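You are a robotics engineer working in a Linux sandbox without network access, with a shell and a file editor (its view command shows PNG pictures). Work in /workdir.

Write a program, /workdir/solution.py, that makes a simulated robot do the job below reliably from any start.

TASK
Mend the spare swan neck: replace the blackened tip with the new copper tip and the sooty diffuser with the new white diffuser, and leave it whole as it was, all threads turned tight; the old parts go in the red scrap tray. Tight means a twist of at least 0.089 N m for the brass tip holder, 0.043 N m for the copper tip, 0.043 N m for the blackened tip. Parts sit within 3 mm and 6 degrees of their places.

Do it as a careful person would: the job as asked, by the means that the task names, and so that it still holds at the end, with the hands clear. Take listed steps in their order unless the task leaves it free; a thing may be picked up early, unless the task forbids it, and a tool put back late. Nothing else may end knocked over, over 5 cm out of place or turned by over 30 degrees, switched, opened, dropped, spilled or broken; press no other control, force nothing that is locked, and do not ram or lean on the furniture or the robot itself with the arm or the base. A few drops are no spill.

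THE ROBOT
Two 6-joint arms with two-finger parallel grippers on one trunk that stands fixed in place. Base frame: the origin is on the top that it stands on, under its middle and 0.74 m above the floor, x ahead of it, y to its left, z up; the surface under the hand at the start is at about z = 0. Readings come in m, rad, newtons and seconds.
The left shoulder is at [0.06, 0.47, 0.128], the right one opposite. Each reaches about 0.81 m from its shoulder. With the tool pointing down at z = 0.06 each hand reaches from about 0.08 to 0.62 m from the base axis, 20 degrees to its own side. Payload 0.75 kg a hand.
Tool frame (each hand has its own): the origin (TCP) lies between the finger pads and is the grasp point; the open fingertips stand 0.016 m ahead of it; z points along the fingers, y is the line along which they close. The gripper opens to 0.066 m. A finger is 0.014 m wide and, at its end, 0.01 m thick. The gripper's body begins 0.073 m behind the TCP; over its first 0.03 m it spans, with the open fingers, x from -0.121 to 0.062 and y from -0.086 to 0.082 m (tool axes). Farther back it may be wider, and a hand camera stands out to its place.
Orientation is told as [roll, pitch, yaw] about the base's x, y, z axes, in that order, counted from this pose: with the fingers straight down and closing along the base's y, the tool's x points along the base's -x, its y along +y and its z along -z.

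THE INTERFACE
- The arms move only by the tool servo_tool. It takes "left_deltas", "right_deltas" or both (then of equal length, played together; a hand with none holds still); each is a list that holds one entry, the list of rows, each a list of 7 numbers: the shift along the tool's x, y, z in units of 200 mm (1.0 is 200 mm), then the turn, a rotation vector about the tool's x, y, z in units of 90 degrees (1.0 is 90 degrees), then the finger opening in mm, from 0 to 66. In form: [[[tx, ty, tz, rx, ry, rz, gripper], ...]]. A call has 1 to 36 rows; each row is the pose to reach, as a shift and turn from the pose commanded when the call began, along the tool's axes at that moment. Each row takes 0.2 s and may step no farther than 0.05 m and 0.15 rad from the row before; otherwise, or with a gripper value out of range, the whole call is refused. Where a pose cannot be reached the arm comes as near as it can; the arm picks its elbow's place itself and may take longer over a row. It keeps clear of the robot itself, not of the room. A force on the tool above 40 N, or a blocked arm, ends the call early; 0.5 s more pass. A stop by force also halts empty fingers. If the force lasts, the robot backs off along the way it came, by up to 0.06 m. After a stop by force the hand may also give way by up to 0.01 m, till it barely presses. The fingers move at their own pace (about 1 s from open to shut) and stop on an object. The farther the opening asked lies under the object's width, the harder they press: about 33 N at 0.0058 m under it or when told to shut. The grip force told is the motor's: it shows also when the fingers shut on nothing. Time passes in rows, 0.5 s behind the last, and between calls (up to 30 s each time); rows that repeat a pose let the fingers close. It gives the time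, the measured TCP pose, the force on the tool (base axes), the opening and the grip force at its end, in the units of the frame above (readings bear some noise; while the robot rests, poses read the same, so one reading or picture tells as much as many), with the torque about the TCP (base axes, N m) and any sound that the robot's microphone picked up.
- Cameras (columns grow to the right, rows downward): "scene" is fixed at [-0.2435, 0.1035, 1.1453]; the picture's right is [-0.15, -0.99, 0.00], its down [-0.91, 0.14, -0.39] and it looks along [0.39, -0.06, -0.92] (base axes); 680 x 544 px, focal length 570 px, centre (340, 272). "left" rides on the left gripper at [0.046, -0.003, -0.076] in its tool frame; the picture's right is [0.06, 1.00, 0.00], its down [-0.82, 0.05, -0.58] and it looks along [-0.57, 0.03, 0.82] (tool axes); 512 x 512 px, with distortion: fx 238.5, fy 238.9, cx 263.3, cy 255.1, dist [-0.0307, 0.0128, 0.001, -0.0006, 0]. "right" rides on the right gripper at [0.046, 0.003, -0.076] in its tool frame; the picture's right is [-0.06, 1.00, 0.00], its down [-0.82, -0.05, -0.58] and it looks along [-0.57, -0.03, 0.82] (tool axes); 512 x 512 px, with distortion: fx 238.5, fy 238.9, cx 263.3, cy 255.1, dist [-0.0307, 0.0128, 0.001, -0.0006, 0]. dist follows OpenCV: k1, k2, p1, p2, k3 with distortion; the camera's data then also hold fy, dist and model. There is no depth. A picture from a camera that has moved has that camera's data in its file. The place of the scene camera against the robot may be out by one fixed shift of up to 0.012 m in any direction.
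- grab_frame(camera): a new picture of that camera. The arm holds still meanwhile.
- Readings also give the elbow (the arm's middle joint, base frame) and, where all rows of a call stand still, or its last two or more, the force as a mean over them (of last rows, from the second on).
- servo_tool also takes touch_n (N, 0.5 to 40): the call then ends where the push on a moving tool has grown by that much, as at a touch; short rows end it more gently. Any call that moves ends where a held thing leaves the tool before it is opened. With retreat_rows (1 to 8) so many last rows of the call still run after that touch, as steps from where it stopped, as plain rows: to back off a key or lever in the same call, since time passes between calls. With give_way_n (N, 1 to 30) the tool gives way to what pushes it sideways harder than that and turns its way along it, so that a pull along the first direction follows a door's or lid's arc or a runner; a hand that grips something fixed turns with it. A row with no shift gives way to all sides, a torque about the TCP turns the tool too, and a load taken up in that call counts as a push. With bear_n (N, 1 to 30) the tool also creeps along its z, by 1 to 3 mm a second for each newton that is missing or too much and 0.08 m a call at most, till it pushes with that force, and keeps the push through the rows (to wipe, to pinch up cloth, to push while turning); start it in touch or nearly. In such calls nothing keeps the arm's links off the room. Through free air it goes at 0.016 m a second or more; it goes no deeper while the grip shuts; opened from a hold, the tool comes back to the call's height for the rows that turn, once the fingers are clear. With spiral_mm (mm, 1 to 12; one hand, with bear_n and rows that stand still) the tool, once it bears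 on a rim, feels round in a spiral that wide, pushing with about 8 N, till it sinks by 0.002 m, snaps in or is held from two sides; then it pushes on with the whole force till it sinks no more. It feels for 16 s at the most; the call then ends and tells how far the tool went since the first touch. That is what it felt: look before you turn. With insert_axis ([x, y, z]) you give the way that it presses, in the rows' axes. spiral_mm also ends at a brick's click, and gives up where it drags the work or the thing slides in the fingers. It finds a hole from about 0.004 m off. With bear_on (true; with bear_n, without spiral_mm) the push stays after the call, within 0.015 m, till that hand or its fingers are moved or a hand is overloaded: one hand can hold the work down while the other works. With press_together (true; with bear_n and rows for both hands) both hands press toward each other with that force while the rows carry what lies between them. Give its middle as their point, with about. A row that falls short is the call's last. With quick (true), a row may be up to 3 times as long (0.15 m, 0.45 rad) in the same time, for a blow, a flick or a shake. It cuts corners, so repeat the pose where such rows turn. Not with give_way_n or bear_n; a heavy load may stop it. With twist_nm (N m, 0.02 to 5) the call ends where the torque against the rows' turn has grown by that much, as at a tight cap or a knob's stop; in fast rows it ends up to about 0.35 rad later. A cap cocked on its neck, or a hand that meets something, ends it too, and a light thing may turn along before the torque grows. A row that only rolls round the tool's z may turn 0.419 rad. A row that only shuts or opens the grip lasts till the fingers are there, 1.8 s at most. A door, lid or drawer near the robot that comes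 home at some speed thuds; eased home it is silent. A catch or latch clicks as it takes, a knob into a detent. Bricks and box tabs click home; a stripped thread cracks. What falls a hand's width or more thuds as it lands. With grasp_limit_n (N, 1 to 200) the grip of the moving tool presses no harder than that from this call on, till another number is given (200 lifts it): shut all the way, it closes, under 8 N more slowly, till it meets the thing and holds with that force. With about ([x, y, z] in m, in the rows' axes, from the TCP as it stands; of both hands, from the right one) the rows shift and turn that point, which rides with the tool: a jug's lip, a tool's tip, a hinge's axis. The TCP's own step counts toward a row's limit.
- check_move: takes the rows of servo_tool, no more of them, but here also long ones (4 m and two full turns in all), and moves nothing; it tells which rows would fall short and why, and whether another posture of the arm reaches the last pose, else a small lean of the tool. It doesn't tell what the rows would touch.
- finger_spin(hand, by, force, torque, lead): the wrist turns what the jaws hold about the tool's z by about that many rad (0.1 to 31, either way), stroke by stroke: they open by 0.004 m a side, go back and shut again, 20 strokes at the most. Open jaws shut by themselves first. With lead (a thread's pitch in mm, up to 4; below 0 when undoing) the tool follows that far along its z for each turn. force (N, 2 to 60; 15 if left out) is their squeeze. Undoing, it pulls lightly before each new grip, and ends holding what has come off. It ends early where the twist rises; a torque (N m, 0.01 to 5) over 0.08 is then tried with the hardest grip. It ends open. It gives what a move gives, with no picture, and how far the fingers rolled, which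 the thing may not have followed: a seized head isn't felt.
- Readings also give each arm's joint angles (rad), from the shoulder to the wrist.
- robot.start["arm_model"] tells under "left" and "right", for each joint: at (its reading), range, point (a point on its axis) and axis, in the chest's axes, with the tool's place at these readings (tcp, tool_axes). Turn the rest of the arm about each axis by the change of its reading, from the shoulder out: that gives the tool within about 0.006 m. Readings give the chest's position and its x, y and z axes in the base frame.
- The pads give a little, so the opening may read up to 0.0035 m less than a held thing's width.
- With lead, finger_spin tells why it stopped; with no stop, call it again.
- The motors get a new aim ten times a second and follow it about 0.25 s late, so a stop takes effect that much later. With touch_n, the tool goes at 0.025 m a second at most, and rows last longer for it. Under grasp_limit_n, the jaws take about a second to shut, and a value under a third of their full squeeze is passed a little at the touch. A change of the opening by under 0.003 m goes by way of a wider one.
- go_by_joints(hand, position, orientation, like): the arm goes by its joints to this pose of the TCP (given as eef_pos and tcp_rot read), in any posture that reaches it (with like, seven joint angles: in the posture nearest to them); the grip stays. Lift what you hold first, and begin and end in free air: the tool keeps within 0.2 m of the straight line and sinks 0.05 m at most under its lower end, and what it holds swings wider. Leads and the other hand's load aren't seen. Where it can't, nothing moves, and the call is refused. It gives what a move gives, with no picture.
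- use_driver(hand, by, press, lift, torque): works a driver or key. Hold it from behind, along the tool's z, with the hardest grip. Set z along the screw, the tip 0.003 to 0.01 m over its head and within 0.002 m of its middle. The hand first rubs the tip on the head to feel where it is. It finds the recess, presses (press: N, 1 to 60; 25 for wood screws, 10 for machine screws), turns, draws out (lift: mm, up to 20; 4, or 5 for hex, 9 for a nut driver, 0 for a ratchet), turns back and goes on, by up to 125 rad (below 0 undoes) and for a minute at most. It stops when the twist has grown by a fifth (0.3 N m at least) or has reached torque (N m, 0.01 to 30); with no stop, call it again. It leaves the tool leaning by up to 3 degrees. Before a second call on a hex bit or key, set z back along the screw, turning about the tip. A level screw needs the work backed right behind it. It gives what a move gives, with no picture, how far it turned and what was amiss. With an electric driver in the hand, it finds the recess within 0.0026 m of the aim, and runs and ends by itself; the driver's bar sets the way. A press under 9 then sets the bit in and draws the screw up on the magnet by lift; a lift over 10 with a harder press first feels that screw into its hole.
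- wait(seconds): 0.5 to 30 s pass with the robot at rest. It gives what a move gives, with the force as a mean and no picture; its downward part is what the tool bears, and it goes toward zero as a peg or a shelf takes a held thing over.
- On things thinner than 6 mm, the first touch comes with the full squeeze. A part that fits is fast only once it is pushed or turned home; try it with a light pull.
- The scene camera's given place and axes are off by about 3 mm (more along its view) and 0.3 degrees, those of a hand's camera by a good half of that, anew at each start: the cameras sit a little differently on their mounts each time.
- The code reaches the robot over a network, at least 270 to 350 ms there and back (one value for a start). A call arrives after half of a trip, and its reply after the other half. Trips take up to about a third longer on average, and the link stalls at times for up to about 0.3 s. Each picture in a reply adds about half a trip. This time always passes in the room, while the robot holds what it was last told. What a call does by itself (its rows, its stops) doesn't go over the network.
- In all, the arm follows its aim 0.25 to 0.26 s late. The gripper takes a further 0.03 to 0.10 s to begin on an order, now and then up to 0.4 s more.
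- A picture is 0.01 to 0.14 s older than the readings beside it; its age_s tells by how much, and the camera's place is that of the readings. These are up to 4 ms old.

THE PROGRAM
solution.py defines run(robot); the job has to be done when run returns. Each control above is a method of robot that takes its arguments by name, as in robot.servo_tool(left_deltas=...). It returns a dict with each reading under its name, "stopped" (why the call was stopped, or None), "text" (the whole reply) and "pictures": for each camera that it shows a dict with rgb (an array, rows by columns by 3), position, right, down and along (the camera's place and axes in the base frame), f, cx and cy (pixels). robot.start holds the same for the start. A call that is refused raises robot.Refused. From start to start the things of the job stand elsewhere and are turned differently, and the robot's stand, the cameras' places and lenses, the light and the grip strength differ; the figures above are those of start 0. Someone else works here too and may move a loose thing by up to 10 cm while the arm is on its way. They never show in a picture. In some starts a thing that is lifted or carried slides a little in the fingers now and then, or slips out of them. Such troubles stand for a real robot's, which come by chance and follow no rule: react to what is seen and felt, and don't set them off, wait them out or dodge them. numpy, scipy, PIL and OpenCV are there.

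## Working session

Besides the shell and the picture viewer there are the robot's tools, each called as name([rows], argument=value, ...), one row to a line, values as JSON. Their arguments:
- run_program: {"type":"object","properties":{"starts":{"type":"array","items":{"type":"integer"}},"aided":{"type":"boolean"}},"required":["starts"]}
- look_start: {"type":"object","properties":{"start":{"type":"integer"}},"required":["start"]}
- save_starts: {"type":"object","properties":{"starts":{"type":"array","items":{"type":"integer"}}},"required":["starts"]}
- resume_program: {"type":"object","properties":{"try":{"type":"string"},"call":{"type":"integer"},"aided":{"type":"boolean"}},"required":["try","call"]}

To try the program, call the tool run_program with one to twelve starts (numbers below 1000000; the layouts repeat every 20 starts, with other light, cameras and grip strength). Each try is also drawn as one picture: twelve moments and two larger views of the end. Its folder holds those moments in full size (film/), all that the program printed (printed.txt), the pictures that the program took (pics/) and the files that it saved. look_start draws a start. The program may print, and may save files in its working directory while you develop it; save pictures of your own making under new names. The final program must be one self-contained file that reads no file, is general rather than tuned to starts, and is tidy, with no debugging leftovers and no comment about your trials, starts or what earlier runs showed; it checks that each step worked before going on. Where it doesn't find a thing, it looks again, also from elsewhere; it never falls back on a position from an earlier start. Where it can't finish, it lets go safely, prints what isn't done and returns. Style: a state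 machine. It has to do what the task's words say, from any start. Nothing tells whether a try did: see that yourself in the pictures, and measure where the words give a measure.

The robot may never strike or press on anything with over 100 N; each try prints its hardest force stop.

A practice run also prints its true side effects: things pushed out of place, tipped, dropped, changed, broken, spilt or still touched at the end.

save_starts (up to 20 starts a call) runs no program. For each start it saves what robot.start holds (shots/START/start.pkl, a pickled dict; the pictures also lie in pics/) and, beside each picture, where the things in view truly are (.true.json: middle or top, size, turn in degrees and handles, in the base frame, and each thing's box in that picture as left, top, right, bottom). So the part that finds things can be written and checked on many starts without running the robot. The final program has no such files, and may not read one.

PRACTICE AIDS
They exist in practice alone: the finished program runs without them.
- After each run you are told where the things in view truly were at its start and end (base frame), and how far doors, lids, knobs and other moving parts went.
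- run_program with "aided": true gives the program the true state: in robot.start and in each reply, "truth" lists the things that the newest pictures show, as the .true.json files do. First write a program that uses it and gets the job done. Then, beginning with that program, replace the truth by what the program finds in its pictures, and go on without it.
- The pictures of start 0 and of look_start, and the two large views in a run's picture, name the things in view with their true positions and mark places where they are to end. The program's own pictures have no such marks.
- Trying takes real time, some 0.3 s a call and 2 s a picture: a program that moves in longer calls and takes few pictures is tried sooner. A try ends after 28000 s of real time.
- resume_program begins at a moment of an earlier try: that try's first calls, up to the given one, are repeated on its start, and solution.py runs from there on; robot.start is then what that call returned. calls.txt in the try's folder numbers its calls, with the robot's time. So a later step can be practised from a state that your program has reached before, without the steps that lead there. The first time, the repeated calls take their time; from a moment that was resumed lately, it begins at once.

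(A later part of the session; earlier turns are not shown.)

```bash
cd /workdir && cat src/c_view.py src/d_chain.py
```

```text
# ---------------------------------------------------------------------------------------- pictures


def sample(image, pixels):
    flat = np.asarray(pixels, np.float32).reshape(-1, 2)
    padded = np.resize(flat, (-(-len(flat) // 1024), 1024, 2))
    values = cv2.remap(image, padded, None, cv2.INTER_LINEAR)
    return values.reshape(-1, *image.shape[2:])[:len(flat)].reshape(pixels.shape[:-1] + image.shape[2:])


def camera_pose(picture):
    return pose(picture['position'], squared_up([picture['right'], picture['down'], picture['along']]))


def table_colour(colours):
    """The table is the coolest of the bright, plain surfaces in a picture."""
    bright = colours[colours.sum(1) >= np.percentile(colours.sum(1), 65)]
    plain = bright[bright.max(1) < np.minimum(1.35 * bright.min(1), 253)]
    plain = plain if len(plain) else bright
    warmth = plain[:, 0] / plain[:, 2]
    return np.median(plain[warmth < np.percentile(warmth, 20) + .02], 0)


class View:
    """One picture. Its methods take `eye`, the camera's pose in the frame of what is looked at."""

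    def __init__(self, picture, joints, opening):
        self.joints, self.fingers = joints, Fingers(opening)
        self.tool = self.camera = None
        self.focal = np.array([picture['f'], picture.get('fy', picture['f'])])
        self.centre = np.array([picture['cx'], picture['cy']])
        self.lens = np.array(picture.get('dist', np.zeros(5)), float)
        rgb = picture['rgb'].astype(np.float32) + 2
        smooth = cv2.GaussianBlur(rgb, (0, 0), .9)
        table = table_colour(cv2.resize(rgb, None, fx=.125, fy=.125, interpolation=cv2.INTER_AREA).reshape(-1, 3))
        self.rgb, self.smooth = rgb / table, smooth / table
        self.clear = np.zeros(rgb.shape[:2], np.float32)
        self.clear[4:-4, 4:-4] = 1

    def eye(self, place):
        return inv(place) @ self.camera

    def cover(self, corners):
        """Leaves a polygon of the picture out of account."""
        covered = cv2.fillPoly(np.zeros(self.clear.shape, np.uint8), [corners.round().astype(np.int32)], 1)
        self.clear[cv2.dilate(covered, np.ones((7, 7))) > 0] = 0

    def cover_fingers(self, mount):
        for side, sign in zip(self.fingers.sides, (-1, 1)):
            outer, tip, heel, inner = self.project(mount, side)
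            far = [self.centre[0] + sign * 2000, 900]
            self.cover(np.array([4 * outer - 3 * tip, tip, heel, 4 * inner - 3 * heel, far]))

    def cover_shape(self, eye, shape):
        pixels = self.project(eye, np.r_[shape.hoop(1, 0), shape.hoop(1, shape.top)])
        self.cover(cv2.convexHull(np.float32(pixels))[:, 0])

    def mask(self, colour):
        return colour(*np.moveaxis(self.smooth, -1, 0)).astype(np.float32) * self.clear

    def project(self, eye, points):
        local = (points - eye[:3, 3]) @ eye[:3, :3]
        x, y = np.moveaxis(local[..., :2] / np.maximum(local[..., 2:], 1e-3), -1, 0).clip(-2, 2)
        k1, k2, p1, p2, k3 = self.lens
        r = x * x + y * y
        bulge = 1 + r * (k1 + r * (k2 + r * k3))
        bent = [x * bulge + 2 * p1 * x * y + p2 * (r + 2 * x * x),
                y * bulge + 2 * p2 * x * y + p1 * (r + 2 * y * y)]
        return np.stack(bent, -1) * self.focal + self.centre

    def outline(self, eye, shape):
        """The shape's edge points with their pixels and their outward normals in the picture."""
        points, tangents, outward = shape.edges(eye[:3, 3])
        pixels = self.project(eye, points)
        normals = unit(self.project(eye, points + 1e-4 * unit(tangents)) - pixels)[:, ::-1] * [1, -1]
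        outward = self.project(eye, points + 1e-4 * outward) - pixels
        return points, pixels, normals * np.where((normals * outward).sum(1) < 0, -1, 1)[:, None]

    def step(self, inner, outer, tint):
        """How strongly two colours differ, in the way that this tint asks for."""
        if tint is None:
            return norm(outer - inner, axis=-1) / (norm(outer + inner, axis=-1) / 2 + .3)
        return (outer - inner) @ unit(np.array(tint, np.float32))

    def support(self, eye, shape, shifts, width=1.3):
        """For each shift of the shape, how well its edges lie on edges of the picture (0 to 1)."""
        points, _, normals = self.outline(eye, shape)
        some = slice(None, None, len(points) // 90 + 1)
        pixels = self.project(eye, points[some] + shifts[:, None])
        inner, outer = (sample(self.smooth, pixels + normals[some] * side) for side in (-width, width))
        strength = self.step(inner, outer, shape.tint).clip(0)
        strength = strength / (strength + .12)
        if isinstance(shape, Fingers):
            return strength.mean(1)
        seen = sample(self.clear, pixels)
        return (strength * seen).sum(1) / np.maximum(seen.sum(1), .6 * seen.shape[1])

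    def match(self, eye, shape, reach):
        """Pairs the shape's edge points with the nearest strong edges within `reach` pixels."""
        points, pixels, normals = self.outline(eye, shape)
        offsets = span(reach + 2.5, .5)
        lines = sample(self.rgb, pixels[:, None] + normals[:, None] * offsets[:, None])
        rises = self.step(lines[:, 3:-7], lines[:, 7:-3], shape.tint)
        best = (rises * (1 - .3 * (offsets[5:-5] / reach) ** 2)).argmax(1)
        rows = np.arange(len(points))
        window = lines[rows[:, None], best[:, None] + np.arange(1, 10)]
        contrast = window[:, 6] - window[:, 2] if shape.tint is None else np.array([shape.tint])
        slope = (np.diff(window, axis=1) * contrast[:, None]).sum(2).clip(0) ** 2
        offset = offsets[best + 5] + slope @ np.arange(-1.75, 2, .5) / (slope.sum(1) + 1e-12)
        found = pixels + normals * offset[:, None]
        seen = (sample(self.clear, pixels) > .9) | isinstance(shape, Fingers)
        good = seen & (rises[rows, best] > .05)
        return Match(self, points[good], found[good], normals[good], max(seen.sum(), len(points) / 2, 1))


class Match:
    """Edge points of a shape, paired with edges in a picture."""

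    def __init__(self, view, points, pixels, normals, sought):
        self.view, self.points, self.pixels, self.normals, self.sought = view, points, pixels, normals, sought

    def errors(self, eye):
        return ((self.view.project(eye, self.points) - self.pixels) * self.normals).sum(1)

    def share(self, eye):
        """The share of the sought edge points that lie on an edge."""
        return (abs(self.errors(eye)) < .8).sum() / self.sought


def fit(views, shape, place, spread, reaches=(3, 2, 1.5), start=np.zeros(6)):
    """Moves a shape, by about `spread` at most, till its outline fits. Gives its pose and its matches."""
    x = start
    for reach in reaches:
        matches = [view.match(view.eye(place @ nudge(x)), shape, reach) for view in views]
        x = robust_fit(lambda y: np.concatenate([match.errors(match.view.eye(place @ nudge(y))) for match in matches]),
                       x, np.add(spread, 1e-6), rounds=3, scale=reach / 5)
    return place @ nudge(x), matches


def locate(views, shape, place, reach, tilt=0.):
    """Searches a box round a place for a shape. Gives its pose and the share of its edges that show there."""
    nearest = min(norm(view.eye(place)[:3, 3] - shape.top * UP) for view in views)
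    pixel = nearest / views[0].focal[0]
    shifts = grid(*[span(half, 1.3 * pixel * size) for half, size in zip(reach, (1, 1, 1.5))])
    scores = np.concatenate([sum(view.support(view.eye(place), shape, some) for view in views)
                             for some in np.array_split(shifts, len(shifts) // 2000 + 1)])
    spread = np.r_[np.divide(reach, 2), tilt, tilt, 0]
    place, matches = fit(views, shape, place, spread, start=np.r_[shifts[scores.argmax()], 0, 0, 0])
    return place, np.mean([match.share(match.view.eye(place)) for match in matches])


def scan(view, shape, colour, tiles, postures):
    """Searches a picture for a part in any of these postures. `tiles` are patches of points that it may
    rest on. Gives the likeliest poses, each with its share of edges."""
    busy = cv2.morphologyEx(view.smooth, cv2.MORPH_GRADIENT, np.ones((13, 13))).max(2) > .1
    mask, candidates = view.mask(colour) * busy, []
    for tile, posture in itertools.product(tiles, postures):
        middle = tile[len(tile) // 2]
        place = shifted(posture, middle)
        eye, shifts = view.eye(place), (tile - middle) @ place[:3, :3]
        coloured = sample(mask, view.project(eye, shifts[:, None] + shape.body)).mean(1)
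        shifts, coloured = shifts[coloured > .4], coloured[coloured > .4]
        if len(shifts):
            scores = coloured * view.support(eye, shape, shifts)
            candidates.append((scores.max(), place @ pose(shifts[scores.argmax()])))
    candidates.sort(key=lambda candidate: -candidate[0])
    return [refine([view], shape, place, .003) for _, place in candidates[:6]]


def refine(views, shape, place, reach):
    """Locates a loose part near a place. One that lies is tried both ways round."""
    if is_upright(place):
        return locate(views, shape, place, (reach, reach, reach if len(views) > 1 else .001), tilt=.03)
    ways = place, place @ pose(UP * shape.top, turn([np.pi, 0, 0]))
    found = [locate(views, shape, way, (reach if len(views) > 1 else .001, reach, reach), tilt=.1) for way in ways]
    return max(found, key=lambda result: result[1])


def box_candidates(view, box, around, reach, count=3):
    """The likeliest poses of a box on the table within `reach` of a place, from its colour."""
    cell, rim = .004, 27
    steps = span(reach + rim * cell, cell)
    cells = (grid(steps, steps, [box.middle[2]]) + around).reshape(len(steps), -1, 3)
    coloured = sample(view.mask(box.colour), view.project(view.camera, cells))
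    cells = cells[rim:-rim, rim:-rim]
    offsets, half = grid(*[span(rim * cell, cell)] * 2, [0]), (box.high - box.low) / 2
    yaws, scores = np.radians(np.arange(0, 180, 6)), []
    for yaw in yaws:
        beyond = (abs(offsets @ turn(UP * yaw)) - half)[:, :2].max(1).reshape(2 * rim + 1, -1)
        inside, border = beyond < 0, (beyond > .003) & (beyond < .015)
        kernel = np.float32(inside / inside.sum() - border / border.sum())
        scores.append(cv2.matchTemplate(coloured, kernel, cv2.TM_CCORR))
    scores, found = np.array(scores), []
    while len(found) < count and scores.max() > .3:
        yaw, row, column = np.unravel_index(scores.argmax(), scores.shape)
        found.append(pose(cells[row, column], turn(UP * yaws[yaw])) @ pose(-box.middle))
        scores[:, norm(cells - cells[row, column], axis=-1) < .06] = 0
    return found


def half_turned(box, place):
    return place @ pose(2 * box.middle * [1, 1, 0], turn(UP * np.pi))


def spot_box(view, box, around, reach, tilt=0.):
    """The pose of a box in one picture, or None. `tilt` allows for a camera whose pose is only roughly known."""
    best, most = None, .5
    for place in box_candidates(view, box, around, reach):
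        place, (match,) = fit([view], box, place, [.02, .02, tilt / 8, tilt, tilt, .2], (7, 5, 3, 2))
        if match.share(view.eye(place)) > most:
            best, most = place, match.share(view.eye(place))
    if box is PLATE and best is not None:
        blue = view.mask(is_blue)
        ways = best, half_turned(box, best)
        return min(ways, key=lambda way: sample(blue, view.project(view.eye(way), ABOVE_PLATE)).mean())
    return best


# --------------------------------------------------------------------------------------------- arm

JOINTS = [0, 1, 3, 4, 5, 6]
ROLL = np.eye(6)[5]
BENDING = [-.026, .017]


class Chain:
    """The right arm's kinematics, and how the true tool lies against the one that the motors read."""

    def __init__(self, start):
        model, chest = start['arm_model']['right'], np.array(start['chest position'])
        self.home = np.array(model['at'])[JOINTS]
        self.points = np.array(model['point'])[JOINTS] + chest
        self.axes = unit(np.array(model['axis'])[JOINTS])
        self.tool = pose(model['tcp'] + chest, squared_up(model['tool_axes']))
        self.shoulder = self.points[1]
        self.errors = np.zeros(8)  # six joint offsets, then how shoulder and elbow bend under the arm's weight

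    def links(self, joints):
        """The tool's pose, and a point and the axis of each joint."""
        moved, points, axes = np.eye(4), [], []
        for point, axis, angle in zip(self.points, self.axes, joints - self.home):
            points.append(apply(moved, point))
            axes.append(moved[:3, :3] @ axis)
            rotation = turn(axis * angle)
            moved = moved @ pose(point - rotation @ point, rotation)
        return moved @ self.tool, np.array(points), np.array(axes)

    def forward(self, joints):
        return self.links(joints)[0]

    def solve(self, target, joints):
        for _ in range(30):
            tool, points, axes = self.links(joints)
            slopes = np.r_[np.cross(axes, tool[:3, 3] - points).T, axes.T]
            step = np.linalg.solve(slopes, np.r_[target[:3, 3] - tool[:3, 3], turn_between(tool, target)])
            joints = joints + step / max(1, abs(step).max() / .4)
            if abs(step).max() < 1e-6:
                break
        return joints

    def levers(self, joints):
        """How far upper arm, forearm and hand each reach out, seen from above."""
        tool, points, axes = self.links(joints)
        return np.diff([points[1], points[2], points[4], tool[:3, 3]], axis=0) @ np.cross(axes[1], UP)

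    def bend(self, joints, errors):
        upper, fore, _ = self.levers(joints)
        return errors[:6] + [0, errors[6] * (upper + fore), errors[7] * fore, 0, 0, 0]

    def true_pose(self, joints, errors=None):
        return self.forward(joints + self.bend(joints, self.errors if errors is None else errors))

    def joints_for(self, target, near):
        """The joint readings at which the true tool is at the target."""
        true = self.solve(target, near)
        return true - self.bend(true - self.bend(true, self.errors), self.errors)

    def lag(self, joints):
        """How far the soft joints sag below their command, and how far friction holds them back."""
        levers = self.levers(joints)
        sag = np.array([0, levers @ [.063, .047, .018], levers @ [0, .021, .008], 0, levers[2] * .025, 0])
        return sag, np.array([.004, .018 + .85 * abs(sag[1]), .015, .004, .008, .005]) / 2


def read_pose(reply):
    return pose(reply['right_eef_pos'], Rotation.from_euler('xyz', reply['right_tcp_rot']).as_matrix() @ FINGERS_DOWN)


def read_joints(chain, reply):
    return chain.solve(read_pose(reply), np.array(reply['right_joint angles'])[JOINTS])
```

```bash
cd /workdir && cat src/e_arm.py src/f_sight.py src/g_bench.py
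```

```text
class Trouble(Exception):
    """A step has not worked."""


class Slipped(Trouble):
    """The part has left the fingers."""


class Arm:
    """The right arm. Its targets are joint readings; `stance` gives them for a true pose of the tool."""

    def __init__(self, robot):
        self.robot, self.reply, self.chain = robot, robot.start, Chain(robot.start)
        self.opening = 66.
        self.command = None  # the joints last commanded, unknown after a stop
        self.least_width = 0.  # fingers that read less than this have lost their part

    @property
    def joints(self):
        return read_joints(self.chain, self.reply)

    @property
    def tool(self):
        return self.chain.true_pose(self.joints)

    @property
    def width(self):
        return self.reply['right_width']

    def azimuth(self, point):
        return np.arctan2(*(point - self.chain.shoulder)[1::-1])

    def stance(self, point, roll=0., lean=0., held=(0, 0, 0)):
        """Puts `held`, a point of the tool frame, at `point`. The fingers point down, rolled clockwise
        out of the arm's plane and leaning forward, away from the camera."""
        azimuth = self.azimuth(point)
        rotation = turn(UP * (azimuth - roll)) @ turn([0, -lean, 0]) @ FINGERS_DOWN
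        target = pose(point - rotation @ held, rotation)
        return self.chain.joints_for(target, np.array([azimuth, .2, 1.4, 0, 1.5, roll]))

    def offset(self, joints, shift):
        return self.chain.joints_for(shifted(self.chain.true_pose(joints), shift), joints)

    def line(self, start, end, step):
        """Joints along a straight line of the tool, in steps that one row can take."""
        joints = np.r_[start[:5], 0]
        first, last = self.chain.forward(joints), self.chain.forward(np.r_[end[:5], 0])
        shift, swing, roll = last[:3, 3] - first[:3, 3], turn_between(first, last), end[5] - start[5]
        count = int(np.ceil(max(1, norm(shift) / step, (norm(swing) + abs(roll)) / .11)))
        path = []
        for share in np.arange(1, count + 1) / count:
            joints = self.chain.solve(pose(first[:3, 3] + share * shift, turn(share * swing) @ first[:3, :3]), joints)
            path.append(joints + ROLL * (start[5] + share * roll))
        return path

    def rows(self, path):
        if self.command is None:
            self.relax()
        origin = inv(self.chain.forward(self.command))
        moves = [origin @ self.chain.forward(joints) for joints in path]
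        return [[np.r_[move[:3, 3] / .2, turn_between(np.eye(3), move) / (np.pi / 2), self.opening].tolist()
                 for move in moves]]

    def reaches(self, *targets):
        """Whether the arm can go through these targets without meeting the robot or the end of a joint."""
        path, start = [], self.joints
        for target in targets:
            path += self.line(start, target, .03)
            start = target
        commands = [joints - self.chain.lag(joints)[0] for joints in path[::-1][::len(path) // 30 + 1][::-1]]
        return 'every row is in reach' in self.robot.check_move(right_deltas=self.rows(commands))['text']

    def relax(self):
        """Commands the pose that the arm is in, so that it presses on nothing."""
        command = self.joints - self.chain.lag(self.joints)[0]
        tool = self.chain.forward(command)
        self.reply = self.robot.go_by_joints(
            hand='right', position=tool[:3, 3].tolist(), like=np.insert(command, 2, 0).tolist(),
            orientation=Rotation.from_matrix(tool[:3, :3] @ FINGERS_DOWN).as_euler('xyz').tolist())
        self.command = command

    def play(self, path, **limits):
        """Sends these commands, and tells whether they ran to their end."""
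        for first in range(0, len(path), 36):
            part = path[first:first + 36]
            self.reply = self.robot.servo_tool(right_deltas=self.rows(part), **limits)
            stop, short = self.reply['stopped'], 'out of reach' in self.reply['text']
            self.command = None if stop or short else part[-1]
            if self.least_width and (self.width < self.least_width or 'left the tool' in (stop or '')):
                raise Slipped('the part has slipped out of the fingers')
            if short or stop and not limits:
                raise Trouble(f'the arm was held up ({stop or "out of reach"})')
            if stop:
                return False
        return True

    def fingers(self, opening):
        """Opens the fingers to so many metres; 0 grips with the whole force."""
        self.opening, self.least_width = opening * 1000, 0.
        self.reply = self.robot.servo_tool(right_deltas=[[[0.] * 6 + [self.opening]] * 2])
        if self.reply['stopped']:
            self.command = None

    def glide(self, target, step=.03, **limits):
        """Goes straight to a target, leading each joint by its sag and its friction."""
        previous, sense, path = self.joints, np.zeros(6), []
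        for joints in self.line(previous, target, step):
            sense, previous = np.clip(sense + (joints - previous) / .002, -1, 1), joints
            sag, friction = self.chain.lag(joints)
            path.append(joints - sag + sense * friction)
        return self.play(path if limits else path + [path[-1]] * 2 + [target - sag], **limits)

    def settle(self, target, step=.01):
        """Repeats a glide till the tool rests within a fraction of a millimetre of the target."""
        for attempt in range(12):
            self.glide(target, step)
            miss = self.tool[:3, 3] - self.chain.true_pose(target)[:3, 3]
            if norm(miss * [1, 1, .6]) < .0006 + .00005 * attempt:
                return
        raise Trouble('the hand does not come to its place')

    def rise(self, height, step=.01):
        self.glide(self.offset(self.joints, UP * height), step)

    def roll(self, angle, rise=0., rate=.14, **limits):
        """Turns the tool clockwise about its own axis, which stays where it was commanded."""
        if self.command is None:
            self.relax()
        change = self.offset(self.command, UP * rise) - self.command + ROLL * angle
        count = int(np.ceil(max(1, abs(angle) / rate)))
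        return self.play([self.command + change * (row + 1) / count for row in range(count)], **limits)


# ------------------------------------------------------------------------------------------- sight


class Sight:
    """The right hand's camera, and the calibration that its pictures give."""

    def __init__(self, arm):
        self.arm = arm
        self.mount = inv(read_pose(arm.reply)) @ camera_pose(arm.reply['pictures']['right'])

    def aim(self, view):
        view.tool = self.arm.chain.true_pose(view.joints)
        view.camera = view.tool @ self.mount

    def look(self):
        view = View(self.arm.robot.grab_frame(camera='right')['pictures']['right'], self.arm.joints, self.arm.width)
        view.cover_fingers(self.mount)
        self.aim(view)
        return view

    def find_mount(self, views):
        """Finds the camera's place on the tool from where the fingers show."""
        shifts = grid(*[span(.006, .00075)] * 3)
        scores = sum(view.support(self.mount, view.fingers, shifts, 2) for view in views)
        given, x = self.mount, np.r_[-shifts[scores.argmax()] @ self.mount[:3, :3], 0, 0, 0]
        for reach in (4, 3, 2):
            matches = [view.match(given @ nudge(x), view.fingers, reach) for view in views]
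            x = robust_fit(lambda y: np.concatenate([match.errors(given @ nudge(y)) for match in matches]),
                           x, [.007] * 3 + [.005] * 3)
        self.mount = given @ nudge(x)

    def calibrate(self, views, neck, board):
        """Fits the arm's errors, the camera's mount and the poses of neck and board to these views."""
        chain, mount, shapes = self.arm.chain, self.mount, (PLATE, BOARD, Stack((NECK, 0), (SHROUD, .112)))
        places, pairs = [], []
        for index, (box, rough) in enumerate(((PLATE, neck), (BOARD, board))):
            spots = [(view, spot_box(view, box, rough[:3, 3] * [1, 1, 0], .09, tilt=.1)) for view in views]
            spots = [(view, place) for view, place in spots if place is not None]
            if len(spots) < 4:
                raise Trouble('the neck or the board shows in too few pictures')
            way = max((place[:3, 0] for _, place in spots), key=lambda x: sum(x @ place[:3, 0] for _, place in spots))
            spots = [(view, place if place[:3, 0] @ way > 0 else half_turned(box, place)) for view, place in spots]
            pairs += [(index, view.match(view.eye(place), box, 2)) for view, place in spots]
            places.append(on_table(*np.median([place[:2, 3] for _, place in spots], 0), np.arctan2(way[1], way[0])))
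        fingers = [view.match(mount, view.fingers, 2) for view in views]

        def unpack(x):
            plate, spares = (place @ nudge(np.insert(y, 3, [0, 0])) for place, y in zip(places, x[14:].reshape(2, 4)))
            cameras = {view: chain.true_pose(view.joints, x[:8]) @ mount @ nudge(x[8:14]) for view in views}
            return (plate, spares, plate), cameras

        def residuals(x):
            poses, cameras = unpack(x)
            return np.concatenate([match.errors(inv(poses[index]) @ cameras[match.view]) for index, match in pairs]
                                  + [match.errors(mount @ nudge(x[8:14])) for match in fingers])

        spread = [.02] + [.15] * 5 + [.003] * 2 + [.006] * 3 + [.009] * 3 + [.15, .15, .01, .6] * 2
        x = usual = np.r_[np.zeros(6), BENDING, np.zeros(14)]
        for scale in (20, 2):
            x = robust_fit(residuals, x, spread, usual, rounds=3, scale=scale)
        for reach in (4, 3, 2):
            poses, cameras = unpack(x)
            pairs = [(index, view.match(inv(poses[index]) @ cameras[view], shape, reach))
                     for view in views for index, shape in enumerate(shapes)]
            x = robust_fit(residuals, x, spread, usual, rounds=2, scale=reach / 5)
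        poses, cameras = unpack(x)
        for index in range(len(shapes)):
            shares = [match.share(inv(poses[index]) @ cameras[match.view]) for shape, match in pairs if shape == index]
            if np.greater(shares, .4).sum() < 5:
                raise Trouble('the pictures of neck and board do not agree')
        chain.errors, self.mount = x[:8], mount @ nudge(x[8:14])
        for view in views:
            self.aim(view)
        return poses[:2]


# ------------------------------------------------------------------------------------------- bench

ON_NECK, LOOSE, HELD, SCRAPPED = 'on the neck', 'loose', 'in the hand', 'in the tray'
FULL_TURN = 2 * np.pi


class Part:
    """`seat` is the height of its foot on the neck and `entry` the height at which the foot first meets
    its mate. `grip` is the height of the TCP over the foot, `width` what the fingers read on it, and
    `twist` the torque that it is turned to."""

    def __init__(self, name, shape, colour, site, seat, entry, grip, width, pitch=0., twist=0.):
        self.name, self.shape, self.colour, self.site = name, shape, colour, site
        self.seat, self.entry, self.grip, self.width = seat, entry, grip, width
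        self.pitch, self.twist = pitch, twist
        self.place = None  # the pose of its foot: in the base frame, or in the tool frame while it is held


def hand_points(opening):
    """Points on the gripper's surface in the tool frame, and the room that each should have."""
    back, across, out, side = grid(np.arange(0, .09, .005), [-1, 0, 1], [0, 1], [-1, 1]).T
    fingers = np.c_[across * (.007 + .22 * back), side * (opening / 2 + out * (.01 + .45 * back)), .016 - back]
    body = grid(np.linspace(-.121, .075, 15), np.linspace(-.086, .086, 13), [-.073, -.11, -.15])
    return np.r_[fingers, body], np.r_[.0015 + .08 * back, np.full(len(body), .01)]


class Bench:
    """What is known of the things on the table."""

    def __init__(self):
        tip = dict(seat=.164, entry=.168, grip=.025, width=.0085, pitch=.001, twist=.085)
        diffuser = dict(seat=.128, entry=.15, grip=.019, width=.0182)
        self.old_diffuser = Part('sooty diffuser', DIFFUSER, is_dark, ON_NECK, **diffuser)
        self.new_diffuser = Part('white diffuser', DIFFUSER, is_pale, LOOSE, **diffuser)
        self.holder = Part('tip holder', HOLDER, is_brass, ON_NECK, .144, .149, .023, .0136, .00125, .165)
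        self.old_tip = Part('blackened tip', TIP, is_dark, ON_NECK, **tip)
        self.new_tip = Part('copper tip', TIP, is_copper, LOOSE, **tip)
        self.shroud = Part('shroud', SHROUD, is_steel, ON_NECK, .112, .144, .053, .0266)
        self.parts = self.old_diffuser, self.new_diffuser, self.holder, self.old_tip, self.new_tip, self.shroud
        self.neck = self.board = self.tray = None

    def seat(self, part):
        """A part's pose on the neck. The holder's flats face along its y."""
        return self.neck @ pose(UP * part.seat, turn(UP * np.pi / 2))

    def stack(self, without=None):
        parts = [part for part in self.parts if part.site == ON_NECK and part is not without]
        if self.shroud in parts:
            parts = [self.shroud]
        return Stack((NECK, 0), *[(part.shape, part.seat) for part in parts])

    def summit(self):
        return self.neck[2, 3] + self.stack().top

    def ground(self, points):
        """The points under these on which a part can rest: on the table, the board, the plate or in the tray."""
        level = np.full(points.shape[:-1], self.board[2, 3])
        for box, place, height in ((BOARD, self.board, .02), (PLATE, self.neck, .02), (TRAY, self.tray, .004)):
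            local = apply(inv(place), points) * [1, 1, 0] + UP * box.middle[2] / 2
            level[box.distance(local) < 0] += height
        return points * [1, 1, 0] + level[..., None] * UP

    def distance(self, points, without=None):
        """How far each point is from the nearest thing on the table."""
        boxes = [(PLATE, self.neck), (CLAMP, self.neck), (TUBE, self.neck), (NECK.bounds, self.neck),
                 (BOARD, self.board), (TRAY, self.tray)]
        for part in self.parts:
            if part is not without and part.site in (ON_NECK, LOOSE):
                boxes.append((part.shape.bounds, self.seat(part) if part.site == ON_NECK else part.place))
        return np.min([box.distance(apply(inv(place), points)) for box, place in boxes if place is not None], 0)

    def room(self, tool, opening, without=None):
        """How much room the hand has to spare in this pose."""
        points, needed = hand_points(opening)
        points = apply(tool, points)
        return (np.minimum(self.distance(points, without), points[:, 2] - self.board[2, 3]) - needed).min()
```

```bash
cd /workdir && cat src/h_job.py
```

```text
# --------------------------------------------------------------------------------------------- job

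TRANSIT = .215  # fingertips and loads travel at this height, over everything that stands on the table
OPEN = .066
LOOKOUTS = [(.16, -.19, 1.3), (.23, -.15, 1.2), (.16, -.27, -1.3), (.25, -.36, .6), (.27, -.5, 0), (.2, -.08, -1.3)]
PARKING = grid([.24, .27, .3], [-.42, -.45, -.48, -.51, -.54, -.57], [0])
TABLE = grid(np.arange(-.025, .6, .05), np.arange(-.725, .3, .05), [0])[:, None] + grid(*[span(.025, .0025)] * 2, [0])


class Job:
    """The state machine. Each state is a method that does one step, checks it and returns the next state."""

    def __init__(self, robot):
        self.robot, self.arm, self.bench = robot, Arm(robot), Bench()
        self.sight, bench = Sight(self.arm), self.bench
        self.plan = [(bench.shroud, self.park, 'take the shroud off'),
                     (bench.holder, self.secure, 'tighten the holder, so that it stays when the tip is undone'),
                     (bench.old_tip, self.scrap, 'scrap the blackened tip'),
                     (bench.holder, self.park, 'take the holder off'),
                     (bench.old_diffuser, self.scrap, 'scrap the sooty diffuser'),
                     (bench.new_diffuser, self.mount, 'fit the white diffuser'),
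                     (bench.holder, self.mount, 'screw the holder on'),
                     (bench.new_tip, self.mount, 'screw the copper tip in'),
                     (bench.shroud, self.mount, 'push the shroud on')]
        self.setbacks = 0
        self.surveyed = False

    @property
    def part(self):
        return self.plan[0][0]

    @property
    def goal(self):
        return self.plan[0][1]

    def run(self):
        state = self.survey
        while state:
            try:
                state = state()
            except (Trouble, self.robot.Refused, np.linalg.LinAlgError) as trouble:
                print(f'{state.__name__}: {trouble}')
                if isinstance(trouble, Slipped):
                    self.lose_part()
                self.setbacks += 1
                state = self.recover if self.setbacks < 5 else self.give_up if self.setbacks < 7 else None
        if self.plan:
            print('Not done:', '; '.join(words for _, _, words in self.plan))

    # ---- moves

    def transit_height(self):
        held = self.plan and self.part.site == HELD
        return TRANSIT + max(.016, self.part.place[2, 3] if held else 0)

    def above(self, point, height):
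        """A point over this one that is not too near the arm's own foot."""
        shoulder = self.arm.chain.shoulder
        outward = (point - shoulder) * [1, 1, 0]
        return shoulder * [1, 1, 0] + unit(outward) * max(norm(outward), .19) + UP * height

    def route(self, target):
        """The way to a target: up to the transit height, across and down."""
        arm, height = self.arm, self.transit_height()
        start, end = arm.tool[:3, 3], arm.chain.true_pose(target)[:3, 3]
        if norm((end - start)[:2]) < .02 and abs(target[5] - arm.joints[5]) < .3:
            return [target]
        way = [arm.stance(self.above(start, height), arm.joints[5])] if start[2] < height - .005 else []
        if end[2] < height - .005:
            way.append(arm.stance(self.above(end, height), target[5]))
        return way + [target]

    def travel(self, target):
        for joints in self.route(target):
            self.arm.glide(joints)

    def look_from(self, point, roll=0., lean=0.):
        self.travel(self.arm.stance(point, roll, lean))
        return self.sight.look()

    def lower(self, target, spare=.003):
        """Sinks to a little beyond the target or till it touches. Gives how far above the target it stands."""
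        arm, level = self.arm, self.arm.chain.true_pose(target)[2, 3]
        for _ in range(3):
            before = arm.tool[2, 3]
            arm.glide(arm.offset(target, -UP * spare), .001, touch_n=5)
            left = arm.tool[2, 3] - level
            if left < .002 or before - arm.tool[2, 3] < .001:
                break
        arm.relax()
        return left

    def carrying(self, point, roll):
        """The stance that has the held part upright with its foot at a point."""
        held = self.part.place
        return self.arm.stance(point, roll, np.arctan2(-held[0, 2], -held[2, 2]), held[:3, 3])

    def let_go(self, site):
        part, arm = self.part, self.arm
        if part.site == HELD:
            part.place = arm.tool @ part.place
        part.site = site
        arm.fingers(part.width + (.011 if site == SCRAPPED else .022))

    def lose_part(self):
        self.arm.least_width = 0.
        if self.part.site == HELD:
            self.part.site, self.part.place = LOOSE, pose((self.arm.tool @ self.part.place)[:3, 3] * [1, 1, 0])

    # ---- looks

    def seek(self, box, rough, views):
        """Finds a box in these views, or else from the lookouts."""
        lookouts = (self.look_from(np.array([x, y, .27]), roll) for x, y, roll in LOOKOUTS)
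        for view in itertools.chain(views, lookouts):
            if view not in views:
                views.append(view)
            place = spot_box(view, box, rough, .22, tilt=0 if self.surveyed else .1)
            if place is not None:
                return place
        raise Trouble('the neck, the board or the tray is not to be seen')

    def track_neck(self, view, without=None):
        """Measures where the neck has got to: its plate roughly, and what stands on its axis finely."""
        bench = self.bench
        plate = spot_box(view, PLATE, bench.neck[:3, 3], .12)
        starts = [bench.neck]
        if plate is not None:
            starts = sorted([plate, half_turned(PLATE, plate)], key=lambda way: -way[:3, 0] @ bench.neck[:3, 0]) + starts
        for start in starts:
            place, share = locate([view], bench.stack(without), start, (.006, .006, 0))
            if share > .4:
                bench.neck = place
                return True
        return False

    def find_neck(self, without=None):
        """Looks at the neck from just over its top, and from elsewhere if it is not there."""
        for roll in (0., 1.2, -1.2):
            point = self.bench.neck[:3, 3] * [1, 1, 0] + UP * self.transit_height()
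            view = self.look_from(point, roll)
            if not self.track_neck(view, without):
                self.bench.neck = self.seek(PLATE, self.bench.neck[:3, 3], [])
            elif norm((self.bench.neck[:3, 3] - point)[:2]) < .015:
                return view
        raise Trouble('the neck is not to be seen')

    def scan_for(self, part, view):
        """Searches one picture for a loose part, on the table and on the board."""
        bench = self.bench
        board = spot_box(view, BOARD, bench.board[:3, 3], .12)
        bench.board = bench.board if board is None else board
        tiles = [pose(point + UP * bench.board[2, 3]) for point in TABLE]
        tiles += [bench.board @ pose([x, y, .02]) for x, y in grid([-.04, 0, .04], [-.02, .02])]
        place, share = scan(view, part.shape, part.colour, tiles)
        return place if share > .55 else None

    def find_loose(self, part, views=()):
        """Finds a loose part: from over its last place, or else from the lookouts."""
        last = (self.bench.board if part.place is None else part.place)[:3, 3]
        spots = [(*self.above(last, 0)[:2], roll) for roll in (1., -1.)] + LOOKOUTS
        fresh = (self.look_from(np.array([x, y, .24]), roll) for x, y, roll in spots)
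        for view in itertools.chain(views, fresh):
            place = self.scan_for(part, view)
            if place is not None:
                if part.place is not None:
                    place = pose(place[:3, 3], part.place[:3, :3])
                part.place = place
                return
        raise Trouble(f'the {part.name} is not to be seen')

    def measure_held(self, view):
        """Measures how the part sits between the fingers, and leaves it out of the view from then on."""
        part = self.part
        place, share = locate([view], part.shape, view.tool @ part.place, (.002, 0, .012))
        if share < .4:
            raise Trouble(f'the {part.name} does not show between the fingers')
        part.place = inv(view.tool) @ place
        view.cover_shape(view.eye(place), part.shape)

    # ---- states

    def survey(self):
        """Calibrates the arm and finds everything that the job needs."""
        arm, sight, bench = self.arm, self.sight, self.bench
        arm.fingers(.012)
        narrow = self.look_from(np.array([*LOOKOUTS[0][:2], .27]), LOOKOUTS[0][2])
        arm.fingers(OPEN)
        sight.find_mount([narrow, sight.look()])
        views = [sight.look()]
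        neck = self.seek(PLATE, np.array([.2, -.1, 0]), views)
        board = self.seek(BOARD, np.array([.15, -.25, 0]), views)
        for place, height, roll, lean, back in ((neck, .26, 2.3, 0, 0), (neck, .26, 1.2, .3, .07), (neck, .26, 0, 0, 0),
                                                (neck, .26, -2.3, 0, 0), (neck, .26, -1.2, .3, .07),
                                                (neck, .25, 0, .4, .12), (board, .25, 0, -.3, -.07)):
            heading = turn(UP * (arm.azimuth(place[:3, 3]) - roll))[:, 0]
            views.append(self.look_from(self.above(place[:3, 3] - back * heading, height), roll, lean))
        low = .16 if norm((neck - board)[:2, 3]) > .14 else .25
        for roll in (1.5, -1.5):
            arm.glide(arm.stance(self.above(board[:3, 3], low), roll))
            views.append(sight.look())
        bench.neck, bench.board = sight.calibrate(views, neck, board)
        self.surveyed = True
        trays = [spot_box(view, TRAY, np.array([.15, .15, 0]), .2) for view in views]
        trays = [place for place in trays if place is not None] or [self.seek(TRAY, np.array([.15, .15, 0]), [])]
        bench.tray = min(trays, key=lambda place: sum(norm((place - other)[:2, 3]) for other in trays))
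        for part in (bench.new_diffuser, bench.new_tip):
            self.find_loose(part, views[::-1])
        return self.find

    def find(self):
        """Finds the part whose turn it is."""
        arm, part = self.arm, self.part
        arm.fingers(.05)
        if part.site == ON_NECK:
            self.find_neck()
            return self.grip_mounted
        self.find_loose(part)
        views = []
        for roll in (1., -1.):
            stances = (arm.stance(self.above(part.place[:3, 3], height), roll) for height in (.14, .19, .24))
            arm.glide(next((joints for joints in stances if self.bench.room(arm.chain.true_pose(joints), OPEN) > .01),
                           arm.stance(self.above(part.place[:3, 3], .24), roll)))
            views.append(self.sight.look())
        place, share = locate(views, part.shape, part.place, (.008, .008, .008), tilt=.03)
        if share < .5:
            raise Trouble(f'the {part.name} is not where it seemed to be')
        part.place = place
        return self.grip_loose

    def rolls(self, point, near):
        """Rolls of the hand for gripping the part, the nearest first; the holder is taken by its flats."""
        part, rolls = self.part, span(2.7, .15)
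        if part is self.bench.holder:
            place = self.bench.seat(part) if part.site == ON_NECK else part.place
            flat = (self.arm.azimuth(point) - np.arctan2(place[1, 0], place[0, 0])) % (np.pi / 3)
            rolls = flat + np.arange(-3, 3) * np.pi / 3
        return sorted((roll for roll in rolls if abs(roll) < 2.85), key=lambda roll: abs(roll - near))

    def close(self):
        part, arm = self.part, self.arm
        arm.fingers(0)
        if abs(arm.width - part.width) > .0025:
            raise Trouble(f'the fingers have not closed on the {part.name}')
        arm.least_width = part.width - .004

    def grip_mounted(self):
        arm, part = self.arm, self.part
        point = self.bench.neck[:3, 3] + UP * (part.seat + part.grip)
        roll = self.rolls(point, 0 if self.goal == self.secure or not part.pitch else 2.1 + .3 * (part.shape is TIP))[0]
        arm.fingers(part.width + .022)
        arm.glide(arm.stance(point * [1, 1, 0] + UP * (self.bench.summit() + .022), roll))
        if not self.track_neck(self.sight.look()):
            raise Trouble('the neck has moved')
        arm.settle(arm.stance(self.bench.neck[:3, 3] + UP * (part.seat + part.grip), roll))
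        self.close()
        return self.secure if self.goal == self.secure else self.unscrew if part.pitch else self.lift

    def grip_loose(self):
        arm, part, bench = self.arm, self.part, self.bench
        opening = part.width + .016
        options = []
        for order, roll in enumerate(self.rolls(part.place[:3, 3], 0)):
            for lean, aside, raised in grid([0, -.2, -.35], [0, .004, -.004], [0, .013]):
                if not raised or part.shape is TIP:
                    cost = abs(roll) - 25 * lean + 1500 * abs(aside) + 1000 * raised
                    options.append((cost, roll, lean, (aside, 0, 0), part.grip + raised))
        for _, roll, lean, held, height in sorted(options):
            grip = arm.stance(apply(part.place, UP * height), roll, lean, held)
            tool = arm.chain.true_pose(grip)
            hover = arm.offset(grip, UP * (part.shape.top - height + .026))
            if bench.room(tool, opening, part) > 0 and arm.reaches(*self.route(hover), grip):
                break
        else:
            raise Trouble(f'the hand cannot get at the {part.name}')
        arm.fingers(opening)
        self.travel(hover)
        place, share = locate([self.sight.look()], part.shape, part.place, (.004, .004, 0))
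        if share < .45:
            raise Trouble(f'the {part.name} has moved')
        part.place = place
        arm.settle(arm.stance(apply(place, UP * height), roll, lean, held))
        self.close()
        return self.lift

    def regrip(self, angle):
        self.arm.fingers(self.part.width + .02)
        self.arm.roll(angle, rate=.4)
        self.close()

    def comes_away(self):
        """Pulls lightly at the part, and tells whether it follows."""
        arm = self.arm
        command, start = arm.command, arm.tool[2, 3]
        arm.glide(arm.offset(arm.joints, UP * .003), .001)
        if arm.tool[2, 3] - start > .002:
            return True
        arm.play([command] * 2)
        return False

    def tighten(self):
        """Turns the gripped part in small steps till it bears its twist. False where the wrist runs out first."""
        arm, part, twists = self.arm, self.part, [0.]
        while arm.joints[5] < 2.8:
            step = .06 if twists[-1] > .04 else .14
            arm.roll(step, -part.pitch * step / FULL_TURN, rate=step / 2)
            twists.append(arm.reply['right_wrist_torque'][2])
            if sum(twists[-2:]) / 2 > part.twist or sum(twists[-8:]) / 8 > .7 * part.twist:
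                return True
        return False

    def secure(self):
        if not self.tighten():
            raise Trouble('the holder does not get tight')
        self.let_go(ON_NECK)
        return self.next_step

    def unscrew(self):
        arm, part = self.arm, self.part
        stroke = FULL_TURN * (3 / 4 if part.shape is TIP else 2 / 3)
        for count in range(1, 10):
            arm.roll(-stroke, part.pitch * stroke / FULL_TURN)
            if count * stroke > 3.6 * FULL_TURN and self.comes_away():
                return self.lift
            self.regrip(stroke)
        raise Trouble(f'the {part.name} does not come loose')

    def lift(self):
        arm, part, bench = self.arm, self.part, self.bench
        tool = arm.tool
        if part.site == ON_NECK:
            held = pose([0, 0, part.grip], FINGERS_DOWN)
        else:
            held = inv(tool) @ part.place
            held = pose(held[:3, 3] * [1, 0, 1], turn([0, np.arctan2(-held[0, 2], -held[2, 2]), 0]) @ FINGERS_DOWN)
        mounted, part.site, part.place = part.site == ON_NECK, HELD, held
        arm.rise(.014, .002)
        arm.rise(max(bench.summit() + .012 - (arm.tool @ held)[2, 3], .005) if mounted else .012)
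        self.measure_held(self.sight.look())
        askew = abs(part.place[0, 2]) > .04 or abs(part.place[0, 3]) > .002 or part.place[2, 3] > part.grip + .007
        return self.park if askew and self.goal == self.mount else self.goal

    def park(self):
        """Stands the held part on a free spot of the table."""
        arm, part, bench = self.arm, self.part, self.bench
        spots = PARKING + UP * bench.board[2, 3]
        spot = spots[np.argmax(np.minimum(bench.distance(spots), .1) - .1 * norm(spots - spots[6], axis=1))]
        self.travel(self.carrying(spot + UP * .02, 0))
        self.measure_held(self.sight.look())
        arm.settle(self.carrying(spot + UP * .004, 0))
        self.lower(self.carrying(spot, 0))
        self.let_go(LOOSE)
        arm.rise(part.shape.top - part.grip + .03)
        place, share = locate([self.sight.look()], part.shape, part.place, (.004, .004, 0))
        if share < .45:
            raise Trouble(f'the {part.name} does not stand where it was put')
        part.place = place
        return self.next_step if self.goal == self.park else self.find

    def scrap(self):
        """Lays the held part in the tray."""
        arm, part, bench = self.arm, self.part, self.bench
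        lookout = np.array([max(bench.tray[0, 3] + .03, .2), bench.tray[1, 3] - .15, .25])
        view = self.look_from(lookout, arm.azimuth(lookout) - np.arctan2(*(bench.tray[:3, 3] - lookout)[1::-1]), .6)
        bench.tray = self.seek(TRAY, bench.tray[:3, 3], [view])
        along = bench.tray[:3, 0] * np.sign(bench.tray[1, 0])
        spot = bench.tray[:3, 3] + along * (.012 if part.shape is TIP else -.018) + UP * (.006 + part.shape.radius / 2)
        for lean, roll in grid([.5, .35, .65], [0, -.3, -.6]):
            down = arm.stance(spot, roll, lean, part.place[:3, 3])
            over = arm.offset(down, UP * .12)
            if arm.reaches(over, down):
                break
        else:
            raise Trouble('the tray is out of reach')
        back = arm.joints
        arm.glide(over)
        arm.glide(arm.offset(down, UP * .015), .02)
        self.lower(down, .012)
        self.let_go(SCRAPPED)
        arm.glide(over)
        arm.glide(back)
        self.sight.look()
        return self.next_step

    def mount(self):
        """Sets the held part on the neck."""
        arm, part, bench = self.arm, self.part, self.bench
        roll = -2.7 if part.pitch else 0.

        def at(height):
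            return self.carrying(bench.neck[:3, 3] + UP * height, roll)

        self.travel(at(TRANSIT))
        for height in (bench.summit() + .012, part.entry + .004, None):
            view = self.sight.look()
            self.measure_held(view)
            if not self.track_neck(view):
                raise Trouble('the neck has moved')
            arm.settle(at(height or part.entry + .003))
        depth = part.entry if part.pitch else part.seat + .01 * (part is bench.shroud)
        if self.lower(at(depth)) > .003:
            arm.rise(.015)
            raise Trouble(f'the {part.name} does not go on')
        if part.pitch:
            return self.screw
        if part is bench.shroud:
            arm.glide(at(part.seat - .004), .001)
            arm.relax()
        self.let_go(ON_NECK)
        return self.check

    def screw(self):
        arm, part = self.arm, self.part
        turned = 2.7 - arm.joints[5]
        arm.roll(turned, -.002, twist_nm=.12)
        if self.comes_away():
            raise Trouble(f'the thread of the {part.name} has not caught')
        part.site = ON_NECK
        while turned < 6.5 * FULL_TURN:
            self.regrip(-np.pi / 3 * np.floor((arm.joints[5] + 2.8) / (np.pi / 3)))
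            start = arm.joints[5]
            quick = min(2.7 - start, 3.3 * FULL_TURN - turned)
            ran = quick <= 0 or arm.roll(quick, -part.pitch * quick / FULL_TURN, twist_nm=.12)
            if (not ran or start + quick < 2.69) and self.tighten():
                self.let_go(ON_NECK)
                return self.check
            turned += arm.joints[5] - start
        raise Trouble(f'the {part.name} does not get tight')

    def check(self):
        """Measures whether the part sits at its height."""
        arm, part, bench = self.arm, self.part, self.bench
        arm.rise(bench.summit() + .025 - arm.tool[2, 3])
        views = [self.sight.look()]
        point = bench.neck[:3, 3] * [1, 1, 0] + UP * (bench.summit() + .025)
        arm.glide(arm.stance(point, arm.joints[5] - 2.4 * np.sign(arm.joints[5])))
        views.append(self.sight.look())
        self.track_neck(views[-1])
        place, share = locate(views, part.shape, bench.seat(part), (.002, .002, .006))
        if share < .4 or abs(place[2, 3] - bench.seat(part)[2, 3]) > .002:
            raise Trouble(f'the {part.name} is not home')
        return self.next_step

    def next_step(self):
        print('Done:', self.plan.pop(0)[2])
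        self.setbacks = 0
        return self.find if self.plan else self.withdraw

    def recover(self):
        return self.give_up

    def give_up(self):
        self.setbacks = 6
        return self.withdraw

    def withdraw(self):
        self.arm.fingers(.05)
        self.travel(self.arm.stance(np.array([.3, -.4, .28])))


def run(robot):
    Job(robot).run()
```

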